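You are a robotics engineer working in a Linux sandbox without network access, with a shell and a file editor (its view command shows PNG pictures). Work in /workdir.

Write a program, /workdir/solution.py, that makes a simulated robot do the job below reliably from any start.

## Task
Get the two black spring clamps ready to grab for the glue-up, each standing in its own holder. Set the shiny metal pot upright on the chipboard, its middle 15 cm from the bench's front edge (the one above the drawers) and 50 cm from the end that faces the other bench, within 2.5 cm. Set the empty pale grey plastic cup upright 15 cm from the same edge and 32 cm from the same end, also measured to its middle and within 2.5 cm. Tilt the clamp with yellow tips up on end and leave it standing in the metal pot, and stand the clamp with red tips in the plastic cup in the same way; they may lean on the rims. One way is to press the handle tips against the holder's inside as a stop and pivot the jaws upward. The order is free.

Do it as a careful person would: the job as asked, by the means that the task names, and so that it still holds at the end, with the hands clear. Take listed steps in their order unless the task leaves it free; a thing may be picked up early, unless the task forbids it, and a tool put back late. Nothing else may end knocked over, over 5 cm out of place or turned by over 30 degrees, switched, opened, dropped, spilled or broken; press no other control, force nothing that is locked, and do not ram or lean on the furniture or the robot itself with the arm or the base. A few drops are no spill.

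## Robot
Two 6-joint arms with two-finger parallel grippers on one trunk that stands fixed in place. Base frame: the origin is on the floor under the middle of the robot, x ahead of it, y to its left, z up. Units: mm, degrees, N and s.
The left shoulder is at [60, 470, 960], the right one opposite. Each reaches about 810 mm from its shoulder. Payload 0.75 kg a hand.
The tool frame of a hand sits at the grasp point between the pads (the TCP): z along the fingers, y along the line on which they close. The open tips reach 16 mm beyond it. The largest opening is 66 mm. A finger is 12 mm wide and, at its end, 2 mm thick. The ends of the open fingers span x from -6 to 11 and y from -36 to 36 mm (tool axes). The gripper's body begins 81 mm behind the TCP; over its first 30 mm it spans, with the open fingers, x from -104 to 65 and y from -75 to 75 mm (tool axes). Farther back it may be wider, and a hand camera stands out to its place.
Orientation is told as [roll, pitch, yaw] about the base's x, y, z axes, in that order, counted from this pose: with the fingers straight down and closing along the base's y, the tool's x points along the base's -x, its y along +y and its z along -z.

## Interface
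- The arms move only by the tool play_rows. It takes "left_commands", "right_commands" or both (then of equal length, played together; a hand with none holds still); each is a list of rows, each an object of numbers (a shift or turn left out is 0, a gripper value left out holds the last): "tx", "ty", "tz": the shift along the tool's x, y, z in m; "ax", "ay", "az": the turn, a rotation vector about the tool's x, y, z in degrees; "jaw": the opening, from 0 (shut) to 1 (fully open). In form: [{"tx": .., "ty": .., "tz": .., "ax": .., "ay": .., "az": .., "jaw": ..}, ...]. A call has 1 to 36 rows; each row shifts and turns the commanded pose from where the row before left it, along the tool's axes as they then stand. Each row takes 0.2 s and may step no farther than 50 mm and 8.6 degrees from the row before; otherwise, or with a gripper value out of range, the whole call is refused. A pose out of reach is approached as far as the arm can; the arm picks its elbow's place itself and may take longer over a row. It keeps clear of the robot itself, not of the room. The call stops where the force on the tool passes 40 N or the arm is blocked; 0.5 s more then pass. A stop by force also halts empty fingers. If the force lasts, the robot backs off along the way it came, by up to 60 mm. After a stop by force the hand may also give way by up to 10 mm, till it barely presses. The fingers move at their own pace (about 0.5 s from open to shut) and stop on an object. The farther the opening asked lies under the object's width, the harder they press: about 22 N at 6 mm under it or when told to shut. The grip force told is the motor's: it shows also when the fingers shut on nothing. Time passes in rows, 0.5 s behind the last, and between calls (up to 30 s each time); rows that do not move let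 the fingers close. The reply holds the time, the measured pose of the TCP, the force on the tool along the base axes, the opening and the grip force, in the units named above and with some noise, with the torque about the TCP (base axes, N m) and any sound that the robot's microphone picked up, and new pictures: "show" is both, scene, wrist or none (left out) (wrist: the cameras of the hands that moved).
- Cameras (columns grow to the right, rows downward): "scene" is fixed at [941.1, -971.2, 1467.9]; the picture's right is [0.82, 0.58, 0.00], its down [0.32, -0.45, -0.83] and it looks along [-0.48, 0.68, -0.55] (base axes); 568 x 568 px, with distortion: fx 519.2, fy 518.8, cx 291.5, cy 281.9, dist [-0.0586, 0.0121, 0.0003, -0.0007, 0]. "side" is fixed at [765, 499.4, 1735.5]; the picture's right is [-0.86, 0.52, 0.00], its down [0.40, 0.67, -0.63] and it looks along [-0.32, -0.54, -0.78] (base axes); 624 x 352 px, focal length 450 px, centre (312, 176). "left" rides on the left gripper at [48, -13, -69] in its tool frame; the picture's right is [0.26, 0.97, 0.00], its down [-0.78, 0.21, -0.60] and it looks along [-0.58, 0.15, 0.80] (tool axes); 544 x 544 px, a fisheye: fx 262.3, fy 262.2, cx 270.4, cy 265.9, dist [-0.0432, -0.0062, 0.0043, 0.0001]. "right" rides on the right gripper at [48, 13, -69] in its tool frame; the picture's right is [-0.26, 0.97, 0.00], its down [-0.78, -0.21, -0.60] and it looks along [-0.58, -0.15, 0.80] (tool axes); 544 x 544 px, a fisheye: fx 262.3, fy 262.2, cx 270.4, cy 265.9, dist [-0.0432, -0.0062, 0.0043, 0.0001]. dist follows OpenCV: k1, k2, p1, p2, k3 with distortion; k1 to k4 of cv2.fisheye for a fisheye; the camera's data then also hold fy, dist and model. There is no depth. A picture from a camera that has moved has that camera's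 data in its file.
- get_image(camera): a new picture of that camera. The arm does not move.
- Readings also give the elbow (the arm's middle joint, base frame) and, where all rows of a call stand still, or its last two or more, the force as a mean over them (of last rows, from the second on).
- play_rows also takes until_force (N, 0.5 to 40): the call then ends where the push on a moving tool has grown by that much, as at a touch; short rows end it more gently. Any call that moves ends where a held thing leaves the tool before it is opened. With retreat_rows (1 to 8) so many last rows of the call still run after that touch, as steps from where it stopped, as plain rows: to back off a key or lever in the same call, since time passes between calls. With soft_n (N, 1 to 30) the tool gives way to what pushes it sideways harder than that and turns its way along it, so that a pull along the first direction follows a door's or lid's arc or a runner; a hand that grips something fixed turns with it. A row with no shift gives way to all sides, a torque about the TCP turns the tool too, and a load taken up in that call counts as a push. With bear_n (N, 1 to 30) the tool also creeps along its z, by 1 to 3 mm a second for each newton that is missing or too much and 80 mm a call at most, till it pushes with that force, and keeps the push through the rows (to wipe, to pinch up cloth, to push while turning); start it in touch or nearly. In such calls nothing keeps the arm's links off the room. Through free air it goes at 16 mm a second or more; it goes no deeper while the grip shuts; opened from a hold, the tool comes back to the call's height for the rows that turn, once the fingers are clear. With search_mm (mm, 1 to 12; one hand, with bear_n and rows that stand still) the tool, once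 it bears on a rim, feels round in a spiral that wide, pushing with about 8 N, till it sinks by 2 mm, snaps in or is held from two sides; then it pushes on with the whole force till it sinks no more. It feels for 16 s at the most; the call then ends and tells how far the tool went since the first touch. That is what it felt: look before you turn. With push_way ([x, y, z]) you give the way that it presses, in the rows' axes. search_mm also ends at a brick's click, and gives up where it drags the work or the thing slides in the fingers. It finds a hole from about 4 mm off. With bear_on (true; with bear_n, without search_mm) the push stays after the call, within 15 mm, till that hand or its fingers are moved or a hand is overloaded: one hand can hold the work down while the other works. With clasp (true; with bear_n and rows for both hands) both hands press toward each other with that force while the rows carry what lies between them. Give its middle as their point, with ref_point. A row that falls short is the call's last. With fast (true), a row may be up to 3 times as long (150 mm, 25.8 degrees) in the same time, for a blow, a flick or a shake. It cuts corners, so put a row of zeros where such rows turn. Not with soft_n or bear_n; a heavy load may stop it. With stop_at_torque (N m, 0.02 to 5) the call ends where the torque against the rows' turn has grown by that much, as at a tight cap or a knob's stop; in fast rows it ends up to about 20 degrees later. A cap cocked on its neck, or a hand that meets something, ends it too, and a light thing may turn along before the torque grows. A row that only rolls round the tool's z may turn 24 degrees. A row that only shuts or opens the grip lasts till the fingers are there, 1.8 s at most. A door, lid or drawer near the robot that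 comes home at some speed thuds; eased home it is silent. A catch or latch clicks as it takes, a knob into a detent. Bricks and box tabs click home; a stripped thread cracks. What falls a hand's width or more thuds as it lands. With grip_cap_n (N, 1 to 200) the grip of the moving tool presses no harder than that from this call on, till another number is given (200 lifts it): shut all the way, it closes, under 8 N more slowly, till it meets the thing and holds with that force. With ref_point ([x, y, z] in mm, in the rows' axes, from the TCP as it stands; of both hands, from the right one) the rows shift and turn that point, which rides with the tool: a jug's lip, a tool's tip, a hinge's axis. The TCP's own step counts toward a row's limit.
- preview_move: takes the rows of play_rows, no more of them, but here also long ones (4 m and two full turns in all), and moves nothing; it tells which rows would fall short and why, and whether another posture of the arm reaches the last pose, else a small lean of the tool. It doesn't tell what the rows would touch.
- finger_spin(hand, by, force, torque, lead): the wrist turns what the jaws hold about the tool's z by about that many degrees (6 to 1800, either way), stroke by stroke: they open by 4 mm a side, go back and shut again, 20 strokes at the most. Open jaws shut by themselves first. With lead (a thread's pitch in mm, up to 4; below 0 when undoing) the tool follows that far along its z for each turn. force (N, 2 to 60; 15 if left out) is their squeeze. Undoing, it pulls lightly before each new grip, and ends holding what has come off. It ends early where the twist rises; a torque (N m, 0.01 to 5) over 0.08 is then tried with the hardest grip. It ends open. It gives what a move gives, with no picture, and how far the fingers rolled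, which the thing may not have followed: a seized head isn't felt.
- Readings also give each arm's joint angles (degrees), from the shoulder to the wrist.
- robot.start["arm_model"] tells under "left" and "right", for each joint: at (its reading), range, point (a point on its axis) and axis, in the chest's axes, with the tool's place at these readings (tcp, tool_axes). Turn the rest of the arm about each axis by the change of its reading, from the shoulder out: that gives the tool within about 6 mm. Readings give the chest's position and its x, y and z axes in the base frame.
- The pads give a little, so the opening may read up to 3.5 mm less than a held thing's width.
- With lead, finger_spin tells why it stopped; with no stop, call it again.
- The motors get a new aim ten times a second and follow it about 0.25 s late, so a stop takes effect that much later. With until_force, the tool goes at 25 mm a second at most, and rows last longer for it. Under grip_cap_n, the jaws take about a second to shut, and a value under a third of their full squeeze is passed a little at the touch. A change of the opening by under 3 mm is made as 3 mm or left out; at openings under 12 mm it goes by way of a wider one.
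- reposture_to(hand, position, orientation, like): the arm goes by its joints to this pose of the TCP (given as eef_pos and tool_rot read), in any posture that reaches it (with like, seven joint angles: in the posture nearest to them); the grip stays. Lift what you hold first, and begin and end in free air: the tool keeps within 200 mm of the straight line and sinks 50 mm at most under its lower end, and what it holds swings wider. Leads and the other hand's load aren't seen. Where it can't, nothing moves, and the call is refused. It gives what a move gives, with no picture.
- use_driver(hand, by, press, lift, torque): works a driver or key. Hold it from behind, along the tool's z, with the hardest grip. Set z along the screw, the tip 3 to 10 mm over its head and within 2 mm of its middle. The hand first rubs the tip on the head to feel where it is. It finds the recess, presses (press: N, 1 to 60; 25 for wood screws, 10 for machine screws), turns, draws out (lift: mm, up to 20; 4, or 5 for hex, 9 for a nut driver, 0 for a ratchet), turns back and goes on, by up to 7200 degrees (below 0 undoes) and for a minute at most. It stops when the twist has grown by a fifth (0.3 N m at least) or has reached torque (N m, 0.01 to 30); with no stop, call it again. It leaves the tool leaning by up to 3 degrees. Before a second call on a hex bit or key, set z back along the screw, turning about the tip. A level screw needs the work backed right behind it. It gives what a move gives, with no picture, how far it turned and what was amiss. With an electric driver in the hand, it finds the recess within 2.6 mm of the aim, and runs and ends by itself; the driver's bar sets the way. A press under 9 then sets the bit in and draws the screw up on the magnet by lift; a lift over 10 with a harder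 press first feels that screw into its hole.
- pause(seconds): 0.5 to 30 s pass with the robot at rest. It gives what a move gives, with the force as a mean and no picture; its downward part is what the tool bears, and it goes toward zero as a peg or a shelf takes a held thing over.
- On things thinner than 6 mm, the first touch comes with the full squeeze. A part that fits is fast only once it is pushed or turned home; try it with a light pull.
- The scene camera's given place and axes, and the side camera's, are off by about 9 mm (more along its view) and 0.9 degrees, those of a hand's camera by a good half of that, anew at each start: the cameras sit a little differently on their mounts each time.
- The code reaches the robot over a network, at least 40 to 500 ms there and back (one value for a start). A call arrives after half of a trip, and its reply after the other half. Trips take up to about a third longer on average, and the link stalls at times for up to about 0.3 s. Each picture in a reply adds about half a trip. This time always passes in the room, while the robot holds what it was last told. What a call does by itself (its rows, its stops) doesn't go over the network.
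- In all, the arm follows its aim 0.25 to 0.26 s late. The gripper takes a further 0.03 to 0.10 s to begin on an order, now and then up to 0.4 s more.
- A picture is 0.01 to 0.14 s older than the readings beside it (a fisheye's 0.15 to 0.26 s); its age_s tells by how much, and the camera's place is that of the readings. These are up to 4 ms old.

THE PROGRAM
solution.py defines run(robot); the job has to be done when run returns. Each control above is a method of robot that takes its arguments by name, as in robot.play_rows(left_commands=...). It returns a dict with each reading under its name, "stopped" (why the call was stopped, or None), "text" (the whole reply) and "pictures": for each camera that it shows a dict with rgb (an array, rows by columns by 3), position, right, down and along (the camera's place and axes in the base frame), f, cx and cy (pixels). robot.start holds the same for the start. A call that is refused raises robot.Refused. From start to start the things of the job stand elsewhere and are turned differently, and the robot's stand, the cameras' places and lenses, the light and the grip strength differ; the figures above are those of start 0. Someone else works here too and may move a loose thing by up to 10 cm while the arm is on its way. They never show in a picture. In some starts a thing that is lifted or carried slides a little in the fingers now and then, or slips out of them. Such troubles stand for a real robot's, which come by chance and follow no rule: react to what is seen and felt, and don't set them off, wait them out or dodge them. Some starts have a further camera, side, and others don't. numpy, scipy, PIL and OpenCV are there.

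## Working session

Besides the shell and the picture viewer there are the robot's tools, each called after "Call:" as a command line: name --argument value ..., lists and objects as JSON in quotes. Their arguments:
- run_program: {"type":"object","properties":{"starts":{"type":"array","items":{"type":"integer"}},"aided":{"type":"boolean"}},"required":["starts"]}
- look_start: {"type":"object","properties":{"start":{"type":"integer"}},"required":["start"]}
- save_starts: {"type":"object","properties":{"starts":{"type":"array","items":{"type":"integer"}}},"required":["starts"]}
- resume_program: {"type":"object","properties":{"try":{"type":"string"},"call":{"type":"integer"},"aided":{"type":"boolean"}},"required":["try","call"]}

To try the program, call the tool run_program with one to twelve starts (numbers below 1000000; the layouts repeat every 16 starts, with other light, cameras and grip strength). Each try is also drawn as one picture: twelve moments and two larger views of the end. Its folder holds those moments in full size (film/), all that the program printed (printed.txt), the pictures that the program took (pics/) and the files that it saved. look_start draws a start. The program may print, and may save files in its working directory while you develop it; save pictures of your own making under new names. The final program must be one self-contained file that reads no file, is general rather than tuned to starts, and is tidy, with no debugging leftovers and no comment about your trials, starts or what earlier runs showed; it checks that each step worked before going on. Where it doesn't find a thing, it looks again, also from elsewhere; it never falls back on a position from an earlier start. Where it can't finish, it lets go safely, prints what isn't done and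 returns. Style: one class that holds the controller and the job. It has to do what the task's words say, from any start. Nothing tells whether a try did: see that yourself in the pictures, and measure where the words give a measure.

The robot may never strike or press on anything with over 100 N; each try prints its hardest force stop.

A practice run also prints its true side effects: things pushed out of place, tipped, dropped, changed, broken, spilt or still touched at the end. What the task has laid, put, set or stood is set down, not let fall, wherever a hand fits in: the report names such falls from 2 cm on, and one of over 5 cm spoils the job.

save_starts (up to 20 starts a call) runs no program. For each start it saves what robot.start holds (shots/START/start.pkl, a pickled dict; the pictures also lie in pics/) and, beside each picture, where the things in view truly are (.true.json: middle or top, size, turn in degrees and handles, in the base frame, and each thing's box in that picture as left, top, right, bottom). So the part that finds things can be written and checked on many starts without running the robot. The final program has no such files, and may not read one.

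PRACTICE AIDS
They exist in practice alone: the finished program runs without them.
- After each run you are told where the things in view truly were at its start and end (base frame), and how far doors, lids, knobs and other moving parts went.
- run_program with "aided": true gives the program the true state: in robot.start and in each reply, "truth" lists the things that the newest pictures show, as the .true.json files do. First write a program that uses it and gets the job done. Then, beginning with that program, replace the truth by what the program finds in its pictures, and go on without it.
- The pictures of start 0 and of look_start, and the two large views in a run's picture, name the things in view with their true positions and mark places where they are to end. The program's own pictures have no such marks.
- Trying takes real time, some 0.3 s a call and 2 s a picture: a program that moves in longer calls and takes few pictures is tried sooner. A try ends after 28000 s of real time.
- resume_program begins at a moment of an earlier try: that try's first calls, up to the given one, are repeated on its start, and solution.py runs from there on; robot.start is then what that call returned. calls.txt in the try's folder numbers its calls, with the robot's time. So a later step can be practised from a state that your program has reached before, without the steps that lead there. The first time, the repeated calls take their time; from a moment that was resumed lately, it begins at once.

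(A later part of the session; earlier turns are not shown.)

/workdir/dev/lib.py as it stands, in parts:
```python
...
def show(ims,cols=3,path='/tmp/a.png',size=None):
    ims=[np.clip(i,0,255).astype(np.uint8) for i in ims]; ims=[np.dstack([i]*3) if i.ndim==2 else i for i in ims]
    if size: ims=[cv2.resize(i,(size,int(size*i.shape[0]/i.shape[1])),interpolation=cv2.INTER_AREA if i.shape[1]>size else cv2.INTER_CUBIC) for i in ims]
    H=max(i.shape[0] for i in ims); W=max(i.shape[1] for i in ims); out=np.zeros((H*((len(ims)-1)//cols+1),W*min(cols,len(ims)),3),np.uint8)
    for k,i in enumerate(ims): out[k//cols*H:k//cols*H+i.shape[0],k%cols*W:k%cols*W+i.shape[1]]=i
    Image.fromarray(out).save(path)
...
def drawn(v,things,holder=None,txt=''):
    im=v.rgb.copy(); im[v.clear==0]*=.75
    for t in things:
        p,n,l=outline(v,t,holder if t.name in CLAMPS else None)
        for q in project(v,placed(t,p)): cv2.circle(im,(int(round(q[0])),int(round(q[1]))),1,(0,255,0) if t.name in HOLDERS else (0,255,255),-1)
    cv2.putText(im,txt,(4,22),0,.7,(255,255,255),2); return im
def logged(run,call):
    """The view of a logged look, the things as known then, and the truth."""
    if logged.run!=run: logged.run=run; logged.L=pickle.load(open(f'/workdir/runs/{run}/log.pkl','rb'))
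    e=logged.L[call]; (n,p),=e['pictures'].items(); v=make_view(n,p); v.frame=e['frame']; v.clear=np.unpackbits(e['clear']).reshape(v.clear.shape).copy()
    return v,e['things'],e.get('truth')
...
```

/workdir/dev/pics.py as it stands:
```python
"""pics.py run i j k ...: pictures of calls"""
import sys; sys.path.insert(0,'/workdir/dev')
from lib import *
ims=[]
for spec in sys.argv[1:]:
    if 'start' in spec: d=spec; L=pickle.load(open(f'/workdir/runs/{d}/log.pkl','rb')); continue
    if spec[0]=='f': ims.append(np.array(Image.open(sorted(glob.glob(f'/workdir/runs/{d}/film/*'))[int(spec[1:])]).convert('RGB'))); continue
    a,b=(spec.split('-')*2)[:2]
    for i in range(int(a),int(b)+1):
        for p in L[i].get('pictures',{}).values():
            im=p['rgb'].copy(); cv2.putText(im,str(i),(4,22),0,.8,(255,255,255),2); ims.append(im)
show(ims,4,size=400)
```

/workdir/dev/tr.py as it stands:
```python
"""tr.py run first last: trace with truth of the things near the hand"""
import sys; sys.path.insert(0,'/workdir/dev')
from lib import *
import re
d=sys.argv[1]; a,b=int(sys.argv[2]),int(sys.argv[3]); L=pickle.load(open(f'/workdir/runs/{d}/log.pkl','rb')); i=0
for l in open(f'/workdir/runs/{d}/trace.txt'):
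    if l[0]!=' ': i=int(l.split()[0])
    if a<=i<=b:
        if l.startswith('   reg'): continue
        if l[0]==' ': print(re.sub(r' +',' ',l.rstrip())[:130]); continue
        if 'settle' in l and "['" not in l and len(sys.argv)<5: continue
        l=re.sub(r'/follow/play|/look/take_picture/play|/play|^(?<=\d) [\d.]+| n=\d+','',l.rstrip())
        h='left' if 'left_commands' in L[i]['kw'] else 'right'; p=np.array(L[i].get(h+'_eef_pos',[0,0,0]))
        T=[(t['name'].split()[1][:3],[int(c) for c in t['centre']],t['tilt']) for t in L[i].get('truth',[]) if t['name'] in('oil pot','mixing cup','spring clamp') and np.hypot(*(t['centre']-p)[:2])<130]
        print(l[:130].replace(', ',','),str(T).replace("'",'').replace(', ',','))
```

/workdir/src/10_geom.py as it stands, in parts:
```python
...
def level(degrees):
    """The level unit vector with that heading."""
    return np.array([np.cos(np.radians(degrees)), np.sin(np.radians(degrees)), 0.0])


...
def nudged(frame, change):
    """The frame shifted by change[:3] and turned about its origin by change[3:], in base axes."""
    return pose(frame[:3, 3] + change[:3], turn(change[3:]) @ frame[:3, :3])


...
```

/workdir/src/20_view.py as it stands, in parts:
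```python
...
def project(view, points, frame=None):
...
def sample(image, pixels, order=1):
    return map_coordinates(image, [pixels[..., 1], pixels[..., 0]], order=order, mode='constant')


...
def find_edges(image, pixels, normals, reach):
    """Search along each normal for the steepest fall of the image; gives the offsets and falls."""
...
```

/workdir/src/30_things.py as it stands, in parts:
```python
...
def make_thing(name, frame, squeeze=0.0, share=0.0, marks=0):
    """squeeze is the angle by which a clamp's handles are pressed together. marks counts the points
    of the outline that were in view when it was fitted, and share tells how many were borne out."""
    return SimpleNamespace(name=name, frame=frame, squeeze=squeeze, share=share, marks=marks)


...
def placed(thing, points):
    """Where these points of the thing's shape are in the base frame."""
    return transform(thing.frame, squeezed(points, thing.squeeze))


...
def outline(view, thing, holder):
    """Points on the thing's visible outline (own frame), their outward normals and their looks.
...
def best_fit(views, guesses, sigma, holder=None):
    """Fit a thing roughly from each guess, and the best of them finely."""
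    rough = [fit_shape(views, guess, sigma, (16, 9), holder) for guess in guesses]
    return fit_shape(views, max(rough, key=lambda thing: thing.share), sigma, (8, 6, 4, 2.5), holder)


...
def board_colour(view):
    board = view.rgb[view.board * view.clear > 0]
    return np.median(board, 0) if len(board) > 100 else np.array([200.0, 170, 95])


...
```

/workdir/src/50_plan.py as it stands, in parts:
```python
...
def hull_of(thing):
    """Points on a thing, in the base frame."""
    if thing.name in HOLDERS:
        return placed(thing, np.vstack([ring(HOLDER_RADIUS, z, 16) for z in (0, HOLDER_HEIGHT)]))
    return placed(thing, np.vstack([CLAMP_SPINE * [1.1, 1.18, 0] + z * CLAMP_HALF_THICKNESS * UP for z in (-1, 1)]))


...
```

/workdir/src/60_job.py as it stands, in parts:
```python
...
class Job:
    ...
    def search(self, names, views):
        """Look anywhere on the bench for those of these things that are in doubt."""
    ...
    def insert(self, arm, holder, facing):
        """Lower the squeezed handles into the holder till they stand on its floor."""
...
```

```bash
cd /workdir && export OMP_NUM_THREADS=1 OPENBLAS_NUM_THREADS=1 && python dev/tr.py 017_start42 140 196 | cut -c1-200
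```

```text
140 317.8 look_for/travel/go r [314.9,-147.4,1076.8] F=[-8.7,-10.0,-5.3] w=66.0 [(pot,[342,-100,890],0),(cla,[333,-80,950],91)]
141 318.7 look_for r [315.0,-147.1,1077.1] F=[-8.6,-9.2,-6.0] w=66.0 [(pot,[342,-100,890],0),(cla,[333,-80,950],91)]
 fit yellow [343.5 -98.8 959.2] 2 6.0 0.69 175
142 325.2 travel/park/go r [338.5,-468.1,1065.7] F=[-12.4,2.9,-8.7] w=66.0 []
143 331.1 pick/travel/go l [221.4,227.2,947.7] F=[0.9,-0.1,5.2] w=65.4 [(cla,[238,251,872],2)]
144 332.1 pick/locate l [221.4,227.3,947.5] F=[0.5,0.7,4.5] w=65.4 [(cla,[238,251,872],2)]
 fit red [219.1 236. 873.2] 89 0.0 0.77 297
145 334.5 stand_clamp/pick/move l [220.4,226.6,913.6] F=[0.5,-1.7,5.3] w=65.4 [(cla,[238,251,872],2)]
146 335.4 pick/locate l [220.2,226.9,912.5] F=[1.1,-2.6,5.9] w=65.4 [(cla,[238,251,872],2)]
 fit red [219.1 235.9 873.2] 89 0.0 0.68 379
154 344.4 pick/locate l [220.1,228.2,883.5] F=[0.1,0.0,-9.8] w=65.4 [(cla,[238,251,872],2)]
 fit red [219.1 235.8 873.1] 89 0.0 0.67 442
157 349.0 stand_clamp/pick/set_jaws l [212.4,255.4,879.8] F=[5.7,-10.3,-0.6] w=60.1 [(cla,[236,254,872],1)]
158 350.0 pick/check_load l [212.4,255.5,879.8] F=[5.0,-8.7,0.0] w=60.1 [(cla,[235,254,872],1)]
 load red [-0.9 1.4 -0.2 2. -0.1 -1.4] [-25.5 0.2 -1. ] 9.9 0.72 463 16.9
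159 356.8 stand_clamp/travel/go l [347.2,86.3,999.6] F=[3.2,-0.4,3.3] w=60.1 [(cup,[341,80,890],0),(cla,[366,75,1009],91)]
160 357.8 insert/check_load l [347.1,86.4,999.1] F=[2.7,0.5,3.9] w=60.1 [(cup,[341,80,890],0),(cla,[366,75,1009],91)]
 load red [-0. -0.5 0.1 0.5 -0.2 -0.7] [-25.6 0.1 -0.8] 10.1 0.74 460 17.7
 fit cup [338.5 79.4 857.6] 90 0.0 1.0 51
161 358.9 still_holds/check_load l [346.8,86.6,998.9] F=[1.3,1.5,3.6] w=60.1 [(cup,[341,80,890],0),(cla,[366,75,1008],91)]
 load red [ 0. 0. -0. -0. 0. -0.3] [-25.6 0.1 -0.8] 10.1 0.75 461 17.2
162 365.7 put_back/travel/go l [214.1,252.9,897.0] F=[2.0,-1.6,5.7] w=60.8 [(cla,[237,258,892],1)]
163 367.7 recover/put_back/move l [214.0,253.2,878.2] F=[1.3,-1.3,4.5] w=60.8 [(cla,[237,258,873],1)]
164 369.9 recover/release/set_jaws l [214.3,253.5,878.1] F=[-0.8,2.5,-2.4] w=66.0 [(cla,[237,259,872],2)]
165 373.4 recover/rise/move l [215.2,252.7,982.9] F=[0.5,-1.7,-8.1] w=66.0 [(cla,[237,259,872],2)]
166 377.6 look_for/travel/go l [193.4,284.7,1086.9] F=[3.0,-5.6,7.2] w=66.0 [(cla,[237,259,872],2)]
167 378.5 look_for l [193.4,284.7,1086.8] F=[3.1,-6.7,6.4] w=66.0 [(cla,[237,259,872],2)]
 fit red [219.3 243.8 873. ] 89 0.0 0.75 176
168 384.3 pick/travel/go l [222.5,234.8,948.1] F=[-5.6,9.6,-3.4] w=66.0 [(cla,[237,259,872],2)]
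169 385.2 pick/locate l [222.5,234.7,948.2] F=[-4.9,9.1,-3.0] w=66.0 [(cla,[237,259,872],2)]
 fit red [219.1 244. 873.4] 89 0.0 0.79 300
170 387.6 stand_clamp/pick/move l [220.5,234.0,913.7] F=[-0.2,-2.2,6.0] w=66.0 [(cla,[237,259,872],2)]
171 388.6 pick/locate l [220.5,234.1,913.4] F=[0.7,-0.4,6.3] w=66.0 [(cla,[237,259,872],2)]
 fit red [219.2 243.8 873.2] 89 0.0 0.75 368
173 391.6 pick/locate l [220.1,234.4,881.7] F=[1.2,-1.6,6.1] w=66.0 [(cla,[237,259,872],2)]
 fit red [219.2 243.8 873.1] 89 0.0 0.66 447
177 397.1 stand_clamp/pick/set_jaws l [211.2,261.1,879.3] F=[0.0,1.7,-3.3] w=59.5 [(cla,[235,261,873],2)]
178 398.0 pick/check_load l [211.3,260.9,879.5] F=[0.1,1.0,-2.4] w=59.5 [(cla,[235,260,873],2)]
 load red [-0.6 -1.7 0.9 2.8 1.2 0.4] [-27. 0.1 -2.4] 11.6 0.63 470 17.5
179 405.0 stand_clamp/travel/go l [342.8,82.6,995.8] F=[1.0,-1.0,6.1] w=59.5 [(cup,[341,80,890],0),(cla,[359,68,1006],92)]
180 405.9 insert/check_load l [342.9,82.5,995.0] F=[1.3,-1.4,4.0] w=59.5 [(cup,[341,80,890],0),(cla,[359,68,1005],92)]
 load red [-0.2 -0.5 -0.9 -0.2 -0. 0. ] [-26.1 -0. -1.7] 11.0 0.76 464 17.9
 fit cup [339. 80.3 857.4] 90 -0.0 1.0 51
187 412.9 insert/check_load l [343.2,86.2,991.5] F=[11.7,-6.8,-6.0] w=59.5 [(cup,[341,80,890],0),(cla,[359,72,1002],91)]
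 load red [ 0. 0. -0.1 -0.1 0.1 0.1] [-26. -0. -1.7] 11.0 0.74 465 17.4
 fit cup [339.2 80.5 857.3] 91 -0.0 1.0 54
188 414.0 still_holds/check_load l [343.2,86.3,991.6] F=[10.6,-5.9,-5.7] w=59.5 [(cup,[341,80,890],0),(cla,[359,72,1002],91)]
 load red [-0. 0. 0. -0. 0. 0.1] [-26. -0. -1.7] 11.0 0.75 466 17.8
189 421.0 put_back/travel/go l [212.4,260.6,893.2] F=[1.1,-1.4,5.9] w=59.5 [(cla,[236,260,888],2)]
190 422.9 recover/put_back/move l [214.0,259.5,877.9] F=[0.9,-3.3,10.0] w=59.5 [(cla,[238,259,872],2)]
191 425.3 recover/release/set_jaws l [214.0,259.5,878.0] F=[-0.5,2.2,-1.6] w=66.0 [(cla,[238,260,872],2)]
192 428.9 recover/rise/move l [214.6,259.2,981.6] F=[0.4,-1.2,-9.5] w=66.0 [(cla,[232,276,954],72)]
193 433.3 look_for/travel/go l [191.0,291.6,1087.7] F=[2.2,-4.7,3.4] w=66.0 [(cla,[194,356,872],23)]
194 434.2 look_for l [191.1,291.7,1087.7] F=[1.0,-4.2,4.1] w=66.0 [(cla,[194,356,872],23)]
 fit red [197. 256.8 873.2] 85 0.0 0.12 170
 fit red [332. 52.8 949.7] 17 22.2 0.0 103
195 444.2 look_for/travel/go l [401.3,188.9,1061.7] F=[-15.8,9.2,-8.2] w=66.0 [(cup,[341,80,890],0)]
196 445.2 look_for l [401.4,188.9,1061.8] F=[-14.3,8.5,-8.3] w=66.0 [(cup,[341,80,890],0)]
```

```bash
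cd /workdir && export OMP_NUM_THREADS=1 OPENBLAS_NUM_THREADS=1 && python dev/pics.py 017_start42 76 84 95 99 101 106 124 126 && ls runs/017_start42 runs/017_start42/film
```

```text
runs/017_start42:
calls.txt
film
film.png
job.pkl
log.pkl
pics
printed.txt
solution.py
trace.txt

runs/017_start42/film:
00_0s.png
01_26s.png
02_57s.png
03_102s.png
04_133s.png
05_169s.png
06_212s.png
07_266s.png
08_334s.png
09_472s.png
10_602s.png
11_741s.png
```

View /tmp/a.png

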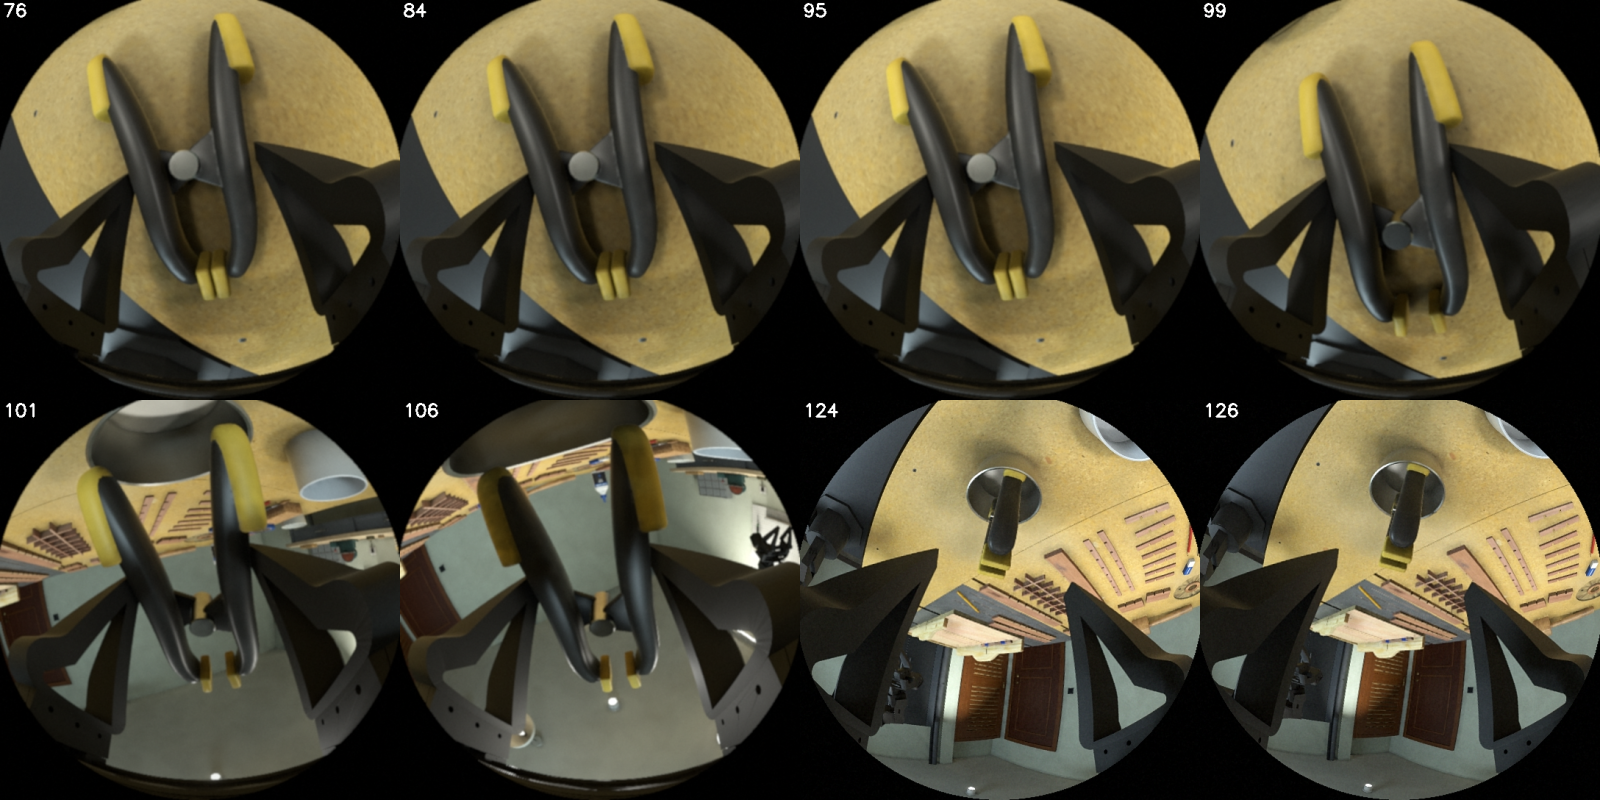

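```bash
cd /workdir && export OMP_NUM_THREADS=1 OPENBLAS_NUM_THREADS=1 && cat > dev/sq.py <<'E'
import glob,re,sys
for d in sorted(glob.glob('runs/0*_start*')):
    if int(d[5:8])<int(sys.argv[1]): continue
    try: T=open(d+'/trace.txt').read().split('\n')
    except: continue
    out=[]
    for l in T:
        if l and l[0]!=' ': cur=l
        elif l.strip().startswith('load') and 'pick' in cur and l.split()[1] in('red','yellow'):
            w=l.split(); b=re.findall(r'\[(.*?)\]',l); p=b[1].split() if len(b)>1 else ['?']*3
            if len(b)>1 and float(p[0])<-15: out.append(f"{w[1][0]} F{w[-1]} sq{w[-4]} x{p[0]} z{p[2]} w{re.search(r'w=([0-9.]+)',cur).group(1)}")
    if out: print(d[5:],' | '.join(out))
E
python dev/sq.py 13
```

```text
015_start19 y F32.0 sq22.3 x-26.3 z1.6 w52.9 | r F32.5 sq22.3 x-28.2 z-1.4 w52.9
015_start30 y F33.2 sq22.1 x-25.9 z1.6 w53.2
016_start30 y F33.1 sq21.5 x-26.6 z1. w52.8 | r F32.9 sq22.2 x-26.8 z0.6 w52.8
016_start32 y F32.1 sq22.7 x-26.5 z-2.1 w52.8 | r F31.4 sq19.5 x-22.4 z1.4 w54.9
016_start33 y F20.2 sq14.6 x-22.7 z2.4 w56.8 | y F19.1 sq16.0 x-26.6 z-0.2 w56.4 | r F18.0 sq12.9 x-25.1 z0.1 w58.2 | r F19.4 sq16.3 x-26.1 z0.4 w56.4 | r F19.2 sq16.4 x-25.9 z1. w56.3 | r F19.6 sq14.2 x-25.7 z-0.1 w57.7
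016_start34 y F20.0 sq12.9 x-25.5 z-0.3 w58.5 | r F20.4 sq16.0 x-24.1 z0.9 w56.3
016_start35 y F33.4 sq22.1 x-26.4 z1.3 w53.0 | r F33.0 sq22.0 x-28.1 z-1.1 w52.7
016_start36 y F20.0 sq17.5 x-26.4 z0.5 w55.5 | r F20.4 sq17.9 x-27.2 z-0.6 w55.5
016_start37 y F19.6 sq17.9 x-27.2 z-0.2 w55.6 | r F20.8 sq14.1 x-25. z0.3 w57.5
016_start38 y F24.2 sq21.4 x-27.3 z-0.6 w53.0 | r F24.6 sq20.7 x-27.3 z-0.3 w53.7
017_start33 y F20.6 sq12.8 x-22.7 z-1.3 w57.5 | r F18.1 sq13.4 x-26.2 z-1.6 w58.0 | r F18.0 sq13.1 x-26.5 z-2. w58.2
017_start39 y F32.9 sq21.9 x-26.5 z-0.8 w52.5 | r F33.1 sq22.3 x-27.9 z-1. w53.3
017_start40 y F29.3 sq21.6 x-26.9 z-0.6 w53.3 | r F30.1 sq22.1 x-28.3 z-1.8 w52.6
017_start41 y F21.7 sq19.4 x-26.6 z-1.2 w54.2 | r F19.1 sq17.5 x-27.9 z-2.3 w55.7
017_start42 y F18.7 sq14.3 x-26.7 z-1.6 w57.4 | r F16.9 sq9.9 x-25.5 z-1. w60.1 | r F17.5 sq11.6 x-27. z-2.4 w59.5
017_start43 y F32.8 sq22.6 x-28.9 z-2.2 w52.5 | r F33.3 sq22.2 x-27.1 z-0.8 w52.5
017_start44 y F32.8 sq22.8 x-28.5 z-1.8 w52.6 | r F31.0 sq22.2 x-27.7 z-1.2 w53.0
017_start45 y F28.9 sq22.5 x-28.1 z-2.2 w52.6 | r F28.7 sq22.3 x-28.5 z-2.3 w52.6
017_start46 y F33.0 sq21.8 x-28.1 z-1.1 w53.1 | r F32.7 sq22.6 x-29.5 z-1.9 w52.8 | r F32.9 sq22.8 x-28. z-0.9 w52.8
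017_start47 y F33.1 sq21.8 x-27.4 z-0.4 w53.4 | r F32.8 sq22.2 x-27.1 z-1.4 w52.8
```

```bash
cd /workdir && export OMP_NUM_THREADS=1 OPENBLAS_NUM_THREADS=1 && for s in 46 47 41 44; do echo == $s; cat runs/017_start$s/printed.txt | cut -c1-100 | tr '\n' ';'; echo; done; python dev/tr.py 017_start46 84 119 | cut -c1-190; python dev/tr.py 017_start47 36 48 | cut -c1-190
```

```text
== 46
survey;look_for red;place_holder pot;Setback: the metal pot is not where it was.;place_holder pot;place_holder cup;stand_clamp yellow;stand_clamp red;Setback: the clamp with red tips is not properly in the hand.;look_for red;stand_clamp red;Setback: the plastic cup is not where it was.;look_for cup;look_for red;stand_clamp red;look_for pot;Both clamps stand in their holders.;
== 47
survey;place_holder pot;place_holder cup;Setback: the plastic cup is not properly in the hand.;look_for cup;stand_clamp yellow;stand_clamp red;stand_clamp red;look_for pot;Both clamps stand in their holders.;
== 41
survey;place_holder pot;place_holder cup;stand_clamp yellow;stand_clamp red;look_for pot;look_for yellow;Both clamps stand in their holders.;
== 44
survey;place_holder pot;place_holder cup;Setback: the plastic cup is not where it was.;place_holder cup;stand_clamp yellow;stand_clamp red;look_for pot;Both clamps stand in their holders.;
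84 211.2 pick/locate l [214.9,203.9,952.6] F=[4.7,-9.0,-0.4] w=65.9 [(cla,[229,221,872],2)]
 fit red [210.4 203.6 872.6] 90 0.0 0.66 307
85 213.7 shift_clamp/pick/move l [214.6,202.2,919.1] F=[-0.3,-3.2,6.0] w=65.9 [(cla,[229,221,872],2)]
86 214.6 pick/locate l [214.8,202.5,918.4] F=[-0.3,-2.1,7.2] w=65.9 [(cla,[229,221,872],2)]
 fit red [210.4 203.7 872.5] 90 0.0 0.67 361
88 217.8 pick/locate l [213.7,202.5,885.4] F=[1.7,-1.4,6.9] w=65.9 [(cla,[229,221,872],2)]
 fit red [210.4 204. 872.7] 89 0.0 0.48 375
90 220.8 stand_clamp/shift_clamp/pick/set_jaws l [213.6,202.3,881.4] F=[0.4,-2.3,7.7] w=57.6 [(cla,[229,221,872],2)]
91 221.7 pick/check_load l [213.6,202.3,881.4] F=[1.4,-1.8,7.9] w=57.6 [(cla,[229,221,872],2)]
 load red [-1.8 11.4 3.6 -3.7 7.3 -3. ] [11.6 1.2 -5.2] -1.3 0.39 348 33.2
92 223.1 still_holds/check_load l [213.7,202.3,881.4] F=[1.1,-2.0,8.3] w=57.6 [(cla,[229,221,872],2)]
 load red [ 0.1 -1.5 -0.1 0.6 0.9 -0. ] [-1.1 0.1 -0.9] 1.0 0.41 366 33.0
93 225.1 put_back/travel/go l [213.6,204.6,896.2] F=[-0.4,0.3,-11.5] w=57.6 [(cla,[228,223,886],2)]
94 227.0 recover/put_back/move l [214.0,203.5,881.6] F=[1.1,-2.4,6.7] w=57.6 [(cla,[229,222,872],2)]
95 228.3 recover/release/set_jaws l [213.2,203.4,880.9] F=[0.4,-3.7,5.2] w=65.9 [(cla,[227,223,874],5)]
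96 231.8 recover/rise/move l [215.5,206.6,983.8] F=[0.8,0.6,-8.4] w=65.9 [(cla,[227,223,874],5)]
97 235.5 look_for/travel/go l [188.4,258.4,1090.1] F=[6.0,-5.9,7.9] w=65.9 [(cla,[227,223,874],5)]
98 236.4 look_for l [188.4,258.4,1089.9] F=[4.9,-5.7,7.6] w=65.9 [(cla,[227,223,874],5)]
 fit red [208.8 205.3 873. ] 87 0.0 0.65 176
99 241.9 pick/travel/go l [215.9,199.5,953.8] F=[-4.4,13.7,-3.5] w=65.9 [(cla,[227,223,874],5)]
100 242.8 pick/locate l [215.9,199.3,953.9] F=[-4.8,12.0,-2.7] w=65.9 [(cla,[227,223,874],5)]
 fit red [208.6 205.7 873.2] 87 0.0 0.78 290
101 245.2 stand_clamp/pick/move l [215.1,196.8,920.0] F=[-0.1,-2.9,6.0] w=65.9 [(cla,[227,223,874],5)]
102 246.1 pick/locate l [215.1,197.0,919.7] F=[-0.6,-2.4,5.8] w=65.9 [(cla,[227,223,874],5)]
 fit red [208.6 205.6 873.2] 87 0.0 0.75 367
105 250.1 pick/locate l [215.5,199.3,885.8] F=[0.4,-2.7,4.9] w=65.9 [(cla,[227,223,874],5)]
 fit red [208.6 205.5 873.2] 87 0.0 0.71 430
107 254.0 stand_clamp/pick/set_jaws l [212.0,225.9,881.1] F=[3.0,-7.2,0.3] w=52.8 [(cla,[226,224,874],5)]
108 255.0 pick/check_load l [211.9,226.0,881.1] F=[2.2,-7.1,0.1] w=52.8 [(cla,[226,224,874],5)]
 load red [ 1.4 -3.4 0.3 1.5 -0.2 -0.7] [-29.5 0.1 -1.9] 22.6 0.67 466 32.7
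109 261.9 stand_clamp/travel/go l [329.7,112.4,1009.7] F=[-0.8,-3.9,4.6] w=52.8 [(cup,[342,131,890],0),(cla,[340,152,1007],91)]
110 262.8 insert/check_load l [329.7,112.4,1009.2] F=[0.2,-2.7,4.7] w=52.8 [(cup,[342,131,890],0),(cla,[340,152,1007],91)]
 load red [ 0.4 -0.2 0.2 0.1 0.4 -0.6] [-29.6 0.3 -1.7] 22.9 0.82 463 32.8
 fit cup [350. 122.1 860.6] 87 0.0 0.4 41
111 263.9 still_holds/check_load l [329.5,112.5,1008.8] F=[0.3,-1.3,4.3] w=52.8 [(cup,[342,131,890],0),(cla,[340,152,1007],91)]
 load red [ 0. -0. 0. -0. 0. 0.1] [-29.7 0.3 -1.7] 22.9 0.83 464 32.8
112 270.4 put_back/travel/go l [211.4,229.2,903.7] F=[-0.9,-2.7,5.1] w=52.8 [(cla,[226,227,897],7)]
113 272.3 recover/put_back/move l [211.7,228.6,885.3] F=[-0.1,-2.4,5.4] w=52.8 [(cla,[226,227,879],7)]
114 273.6 recover/release/set_jaws l [211.6,228.9,884.8] F=[0.0,0.4,4.2] w=65.9 [(cla,[228,230,873],2)]
115 276.9 recover/rise/move l [211.8,231.6,987.1] F=[0.7,1.2,-8.4] w=65.6 [(cla,[227,306,881],15)]
116 280.0 look_for/travel/go l [316.2,177.3,1087.0] F=[-1.0,-0.1,-7.0] w=65.6 [(cup,[342,131,890],0)]
117 280.9 look_for l [316.3,177.2,1087.5] F=[-1.0,-0.8,-6.0] w=65.6 [(cup,[342,131,890],0)]
 fit cup [342.6 125.6 860.7] 90 0.0 0.97 65
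 fit red [209.5 184.3 873.1] 90 -0.0 0.06 40
 fit red [315.4 158.3 968.2] 15 -4.1 0.0 128
118 286.9 look_for/travel/go l [186.8,258.3,1089.8] F=[6.8,-7.9,6.4] w=65.6 [(cla,[229,306,872],2)]
119 287.8 look_for l [186.7,258.4,1089.5] F=[6.0,-6.8,4.9] w=65.6 [(cla,[229,306,872],2)]
 fit red [198.8 210.9 877.7] 82 0.0 0.14 174
 fit red [216.8 281.8 872.9] 90 0.0 0.73 123
37 86.6 pick/locate l [436.4,315.5,915.0] F=[0.3,0.8,5.6] w=66.0 [(cup,[472,332,890],0)]
 fit cup [470.1 323.1 859.4] 90 0.0 0.99 112
38 88.7 place_holder/pick/set_jaws l [435.9,315.5,913.9] F=[-5.5,2.6,1.3] w=2.5 [(cup,[469,334,890],0)]
39 94.1 set_down/travel/go l [357.3,86.2,930.2] F=[1.8,-0.6,4.6] w=2.5 [(cup,[393,84,907],1)]
40 95.0 set_down/check_load l [356.9,86.3,928.6] F=[-0.4,1.7,2.2] w=2.5 [(cup,[392,84,906],1)]
 load cup [ 4.3 2.9 -5.5 0.5 -5.8 0. ] [-35.7 -22.6 55.1] -0.0 0.39 90 33.4
41 96.1 still_holds/check_load l [356.8,86.4,928.3] F=[-1.1,1.9,3.8] w=2.5 [(cup,[392,84,905],1)]
 load cup [ 3.9 3. -5.2 0.6 -5.6 0. ] [-35.5 -22.4 54.6] -0.0 0.39 90 33.0
42 97.9 recover/release/set_jaws l [357.4,86.5,928.1] F=[-1.6,2.9,2.7] w=65.7 [(cup,[391,84,890],0)]
43 100.3 recover/rise/move l [355.8,87.3,975.4] F=[-0.6,2.6,-9.1] w=65.7 [(cup,[391,84,890],0)]
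44 104.4 look_for/travel/go l [343.2,79.4,1097.4] F=[6.7,-14.5,3.7] w=65.7 [(cup,[391,84,890],0)]
45 105.3 look_for l [343.1,79.4,1097.5] F=[6.8,-14.6,4.2] w=65.7 [(cup,[391,84,890],0)]
 fit cup [389.8 77. 859.9] 89 -0.0 0.96 53
46 112.8 travel/park/go l [338.7,484.3,1064.5] F=[15.9,0.2,4.4] w=65.7 []
47 120.2 pick/travel/go r [277.4,-358.5,957.0] F=[0.0,-1.0,8.0] w=66.0 [(cla,[304,-366,873],2)]
48 121.1 pick/locate r [276.7,-358.6,956.1] F=[1.0,-0.9,8.1] w=66.0 [(cla,[304,-366,873],2)]
 fit yellow [ 281.7 -359.3 871.4] 89 -0.0 0.85 259
```

```bash
cd /workdir && export OMP_NUM_THREADS=1 OPENBLAS_NUM_THREADS=1 && cat > /tmp/v.py <<'E'
import sys; sys.path.insert(0,'/workdir/dev')
from lib import *
ims=[]
for run,call,name in [('017_start46',86,'red'),('017_start46',88,'red'),('017_start46',91,'red'),('017_start46',110,'cup'),('017_start47',37,'cup'),('017_start47',40,'cup'),('017_start44',93,'red'),('017_start44',34,'cup')]:
    v,th,tr=logged(run,call); ims.append(drawn(v,[th[name]],txt=f'{run[-2:]} {call}'))
show(ims,4,size=480)
E
python /tmp/v.py
```

```text
(no output)
```

View /tmp/a.png

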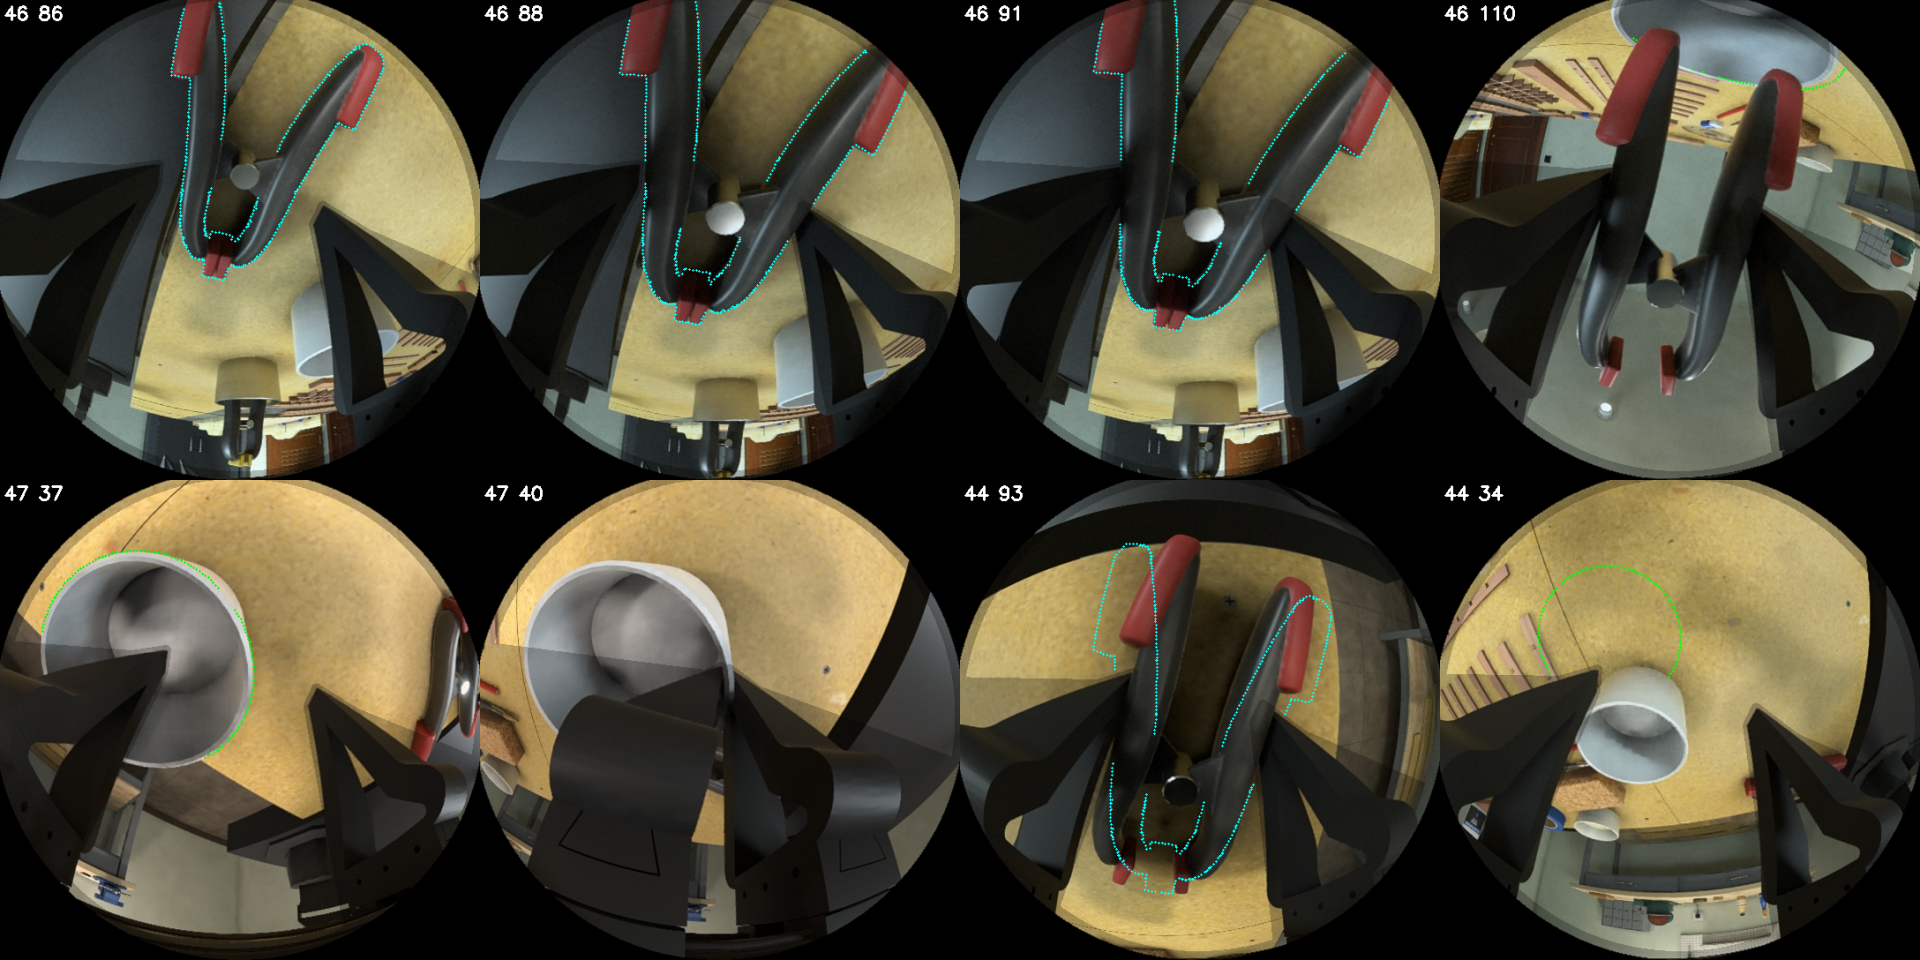

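```bash
cd /workdir && export OMP_NUM_THREADS=1 OPENBLAS_NUM_THREADS=1 && cat > /tmp/s.py <<'E'
import glob,re,sys
for d in sorted(glob.glob('runs/01[67]_start*')):
    T=open(d+'/trace.txt').read().split('\n'); out=[]; ws=[]
    for l in T:
        if l and l[0]!=' ':
            cur=l; m=re.search(r' w=([0-9.]+)',l)
            if m and float(m.group(1))<10: ws.append(float(m.group(1)))
        elif l.strip().startswith('fit') and 'insert' in cur:
            w=l.split(); p=re.findall(r'\[(.*?)\]',l)[0].split(); out.append(f"{cur.split()[0]}:{w[1][0]} {float(p[0]):.0f},{float(p[1]):.0f},{float(p[2]):.0f} {w[-2]}/{w[-1]}")
        elif l.strip().startswith('load') and l.split()[1] in('pot','cup'):
            w=l.split(); out.append(f"L{w[1][0]} {w[-3]}/{w[-2]}")
    print(d[5:],'w',min(ws),max(ws),' | '.join(out))
E
python /tmp/s.py
```

```text
016_start30 w 2.3 3.0 Lp 0.99/81 | Lc 0.96/85 | 67:p 341,-54,857 0.98/54 | 74:p 339,-54,858 0.82/88 | 131:c 340,126,858 1.0/64 | 133:c 340,125,859 1.0/107
016_start32 w 1.8 2.4 Lp 1.0/83 | Lc 0.92/78 | 116:p 439,-140,859 1.0/50 | 122:p 439,-139,859 0.94/47 | 157:c 437,36,858 1.0/86 | 164:c 437,35,859 1.0/91
016_start33 w 0.0 3.2 Lp 1.0/89 | Lc 1.0/62 | 98:p 388,-99,860 1.0/71 | 100:p 388,-98,860 1.0/99 | 155:c 384,81,859 0.88/44 | 173:c 385,81,859 0.68/34 | 179:c 385,81,859 0.0/0 | 210:c 386,82,859 1.0/50 | 212:c 385,82,858 1.0/56
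016_start34 w 3.4 3.6 Lp 1.0/87 | Lc 1.0/81 | 92:p 397,-98,862 1.0/65 | 97:p 396,-98,861 1.0/62 | 124:c 394,81,859 0.96/48 | 126:c 394,82,859 1.0/53
016_start35 w 2.7 3.1 Lp 1.0/96 | Lc 1.0/83 | 66:p 338,-95,860 1.0/100 | 72:p 338,-95,860 0.97/99 | 122:c 335,84,861 1.0/67 | 127:c 335,84,862 0.97/72
016_start36 w 2.2 3.0 Lp 1.0/101 | Lc 1.0/112 | 58:p 386,-52,859 1.0/75 | 63:p 386,-52,859 1.0/100 | 94:c 378,125,858 0.96/48 | 96:c 378,125,858 0.94/48
016_start37 w 2.9 3.1 Lp 1.0/98 | Lc 0.88/45 | 65:p 381,-100,859 0.88/44 | 67:p 382,-100,860 0.98/52 | 92:c 382,80,860 1.0/64 | 94:c 387,81,859 0.69/58
016_start38 w 2.0 2.0 Lp 1.0/85 | Lc 1.0/69 | 115:p 440,-99,860 1.0/93 | 122:p 440,-99,860 1.0/88 | 164:c 440,79,860 0.99/78 | 166:c 440,78,860 0.99/74
017_start33 w 2.0 3.6 Lp 1.0/87 | Lc 1.0/100 | 88:p 386,-99,860 1.0/66 | 95:p 387,-99,860 1.0/68 | 128:c 385,82,859 0.94/47 | 148:c 386,82,860 0.96/48 | 154:c 386,82,859 1.0/52
017_start39 w 3.0 3.3 Lc 1.0/66 | Lp 1.0/93 | 88:p 386,-97,860 1.0/54 | 90:p 386,-97,860 0.97/60 | 113:c 387,81,860 0.94/52 | 118:c 391,81,860 0.76/58
017_start40 w 1.8 4.9 Lp 1.0/77 | Lc 1.0/61 | 73:p 439,-141,860 1.0/58 | 76:p 439,-141,860 1.0/67 | 105:c 436,33,860 0.93/60 | 112:c 438,33,860 0.92/51
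017_start41 w 2.9 3.5 Lp 1.0/104 | Lc 1.0/70 | 85:p 391,-145,860 1.0/55 | 87:p 391,-145,860 0.92/46 | 117:c 387,32,859 0.96/48 | 122:c 388,31,860 1.0/56
017_start42 w 1.9 2.8 Lp 1.0/102 | Lc 1.0/67 | 101:p 339,-97,860 1.0/50 | 106:p 340,-96,861 0.8/51 | 160:c 338,79,858 1.0/51 | 180:c 339,80,857 1.0/51 | 187:c 339,80,857 1.0/54
017_start43 w 1.9 2.6 Lp 1.0/72 | Lc 0.82/41 | 64:p 392,-99,860 1.0/69 | 68:p 392,-99,860 1.0/105 | 92:c 394,82,860 1.0/71 | 98:c 394,81,860 0.99/80
017_start44 w 1.8 2.2 Lp 1.0/75 | Lc 1.0/86 | 64:p 379,-96,857 0.84/42 | 69:p 379,-95,858 0.9/45 | 95:c 384,78,860 1.0/65 | 102:c 383,78,861 1.0/67
017_start45 w 2.0 3.5 Lp 1.0/72 | Lc 0.89/73 | 84:p 386,-47,859 1.0/59 | 89:p 385,-46,860 1.0/77 | 111:c 390,131,861 0.98/49 | 113:c 390,131,860 1.0/53
017_start46 w 1.9 1.9 Lp 1.0/89 | Lc 1.0/84 | 69:p 338,-55,858 1.0/55 | 72:p 336,-56,857 1.0/103 | 110:c 350,122,861 0.4/41 | 132:c 345,124,860 0.9/45 | 135:c 346,125,860 1.0/50
017_start47 w 2.5 3.2 Lp 1.0/86 | Lc 0.39/90 | Lc 0.39/90 | 65:p 390,-108,858 1.0/68 | 67:p 390,-108,858 0.99/107 | 118:c 387,75,860 1.0/63 | 120:c 388,75,860 1.0/69
```

```bash
cd /workdir && export OMP_NUM_THREADS=1 OPENBLAS_NUM_THREADS=1 && cat > dev/darktest.py <<'E'
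import sys; sys.path.insert(0,'/workdir/dev')
from lib import *
import re,os
rng=np.random.default_rng(0)
def shares(v,t):
    p,n,l=outline(v,t,None); px=project(v,placed(t,p)); off,fall=np.zeros((2,len(p)))
    for k in set(l):
        m=l==k; off[m],fall[m]=find_edges(v.looks[k],px[m],n[m],2.5)
    ag=(fall>7)&(abs(off)<1.5); out=sample(v.rgb[...,0],px+4*n); R=board_colour(v)[0]
    r=[ag.sum()/max(len(p),50)]
    for th in (.3,.4):
        blind=(l=='black')&(out<th*R)&~ag
        r.append(ag.sum()/max(len(p)-blind.sum(),50,.7*len(p)))
    return r
good=[];bad=[]
for d in sorted(glob.glob('runs/017_start*')):
    run=os.path.basename(d); T=open(d+'/trace.txt').read().split('\n')
    for l in T:
        if l and l[0]!=' ': cur=l
        elif l.strip().startswith('fit') and 'locate' in cur and l.split()[1] in CLAMPS and float(l.split()[-2])>.45:
            name=l.split()[1]; call=int(cur.split()[0]); v,th,_=logged(run,call)
            t=best_fit([v],[th[name]],[15,15,1.5,2,2,10,.01])
            if t.share<.45: continue
            good.append(shares(v,t))
            for k in range(4):
                g=make_thing(name,nudged(t.frame,np.r_[level(rng.uniform(0,360))*rng.uniform(15,70),0,0,rng.normal()*25]))
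                f=best_fit([v],[g],[15,15,1.5,2,2,10,.01])
                e=np.linalg.norm(hull_of(f)-hull_of(t),axis=1).max()
                if e>6: bad.append(shares(v,f))
good=np.array(good);bad=np.array(bad); print(len(good),len(bad))
print(np.percentile(good,[0,2,10,50],axis=0).round(2)); print(np.percentile(bad,[50,90,98,100],axis=0).round(2))
E
time python dev/darktest.py
```

```text
94 368
[[0.47 0.68 0.68]
 [0.63 0.77 0.79]
 [0.67 0.8  0.85]
 [0.79 0.88 0.91]]
[[0.09 0.11 0.12]
 [0.17 0.19 0.21]
 [0.23 0.29 0.31]
 [0.44 0.55 0.63]]
real	0m22.434s
user	0m21.974s
sys	0m0.372s
```

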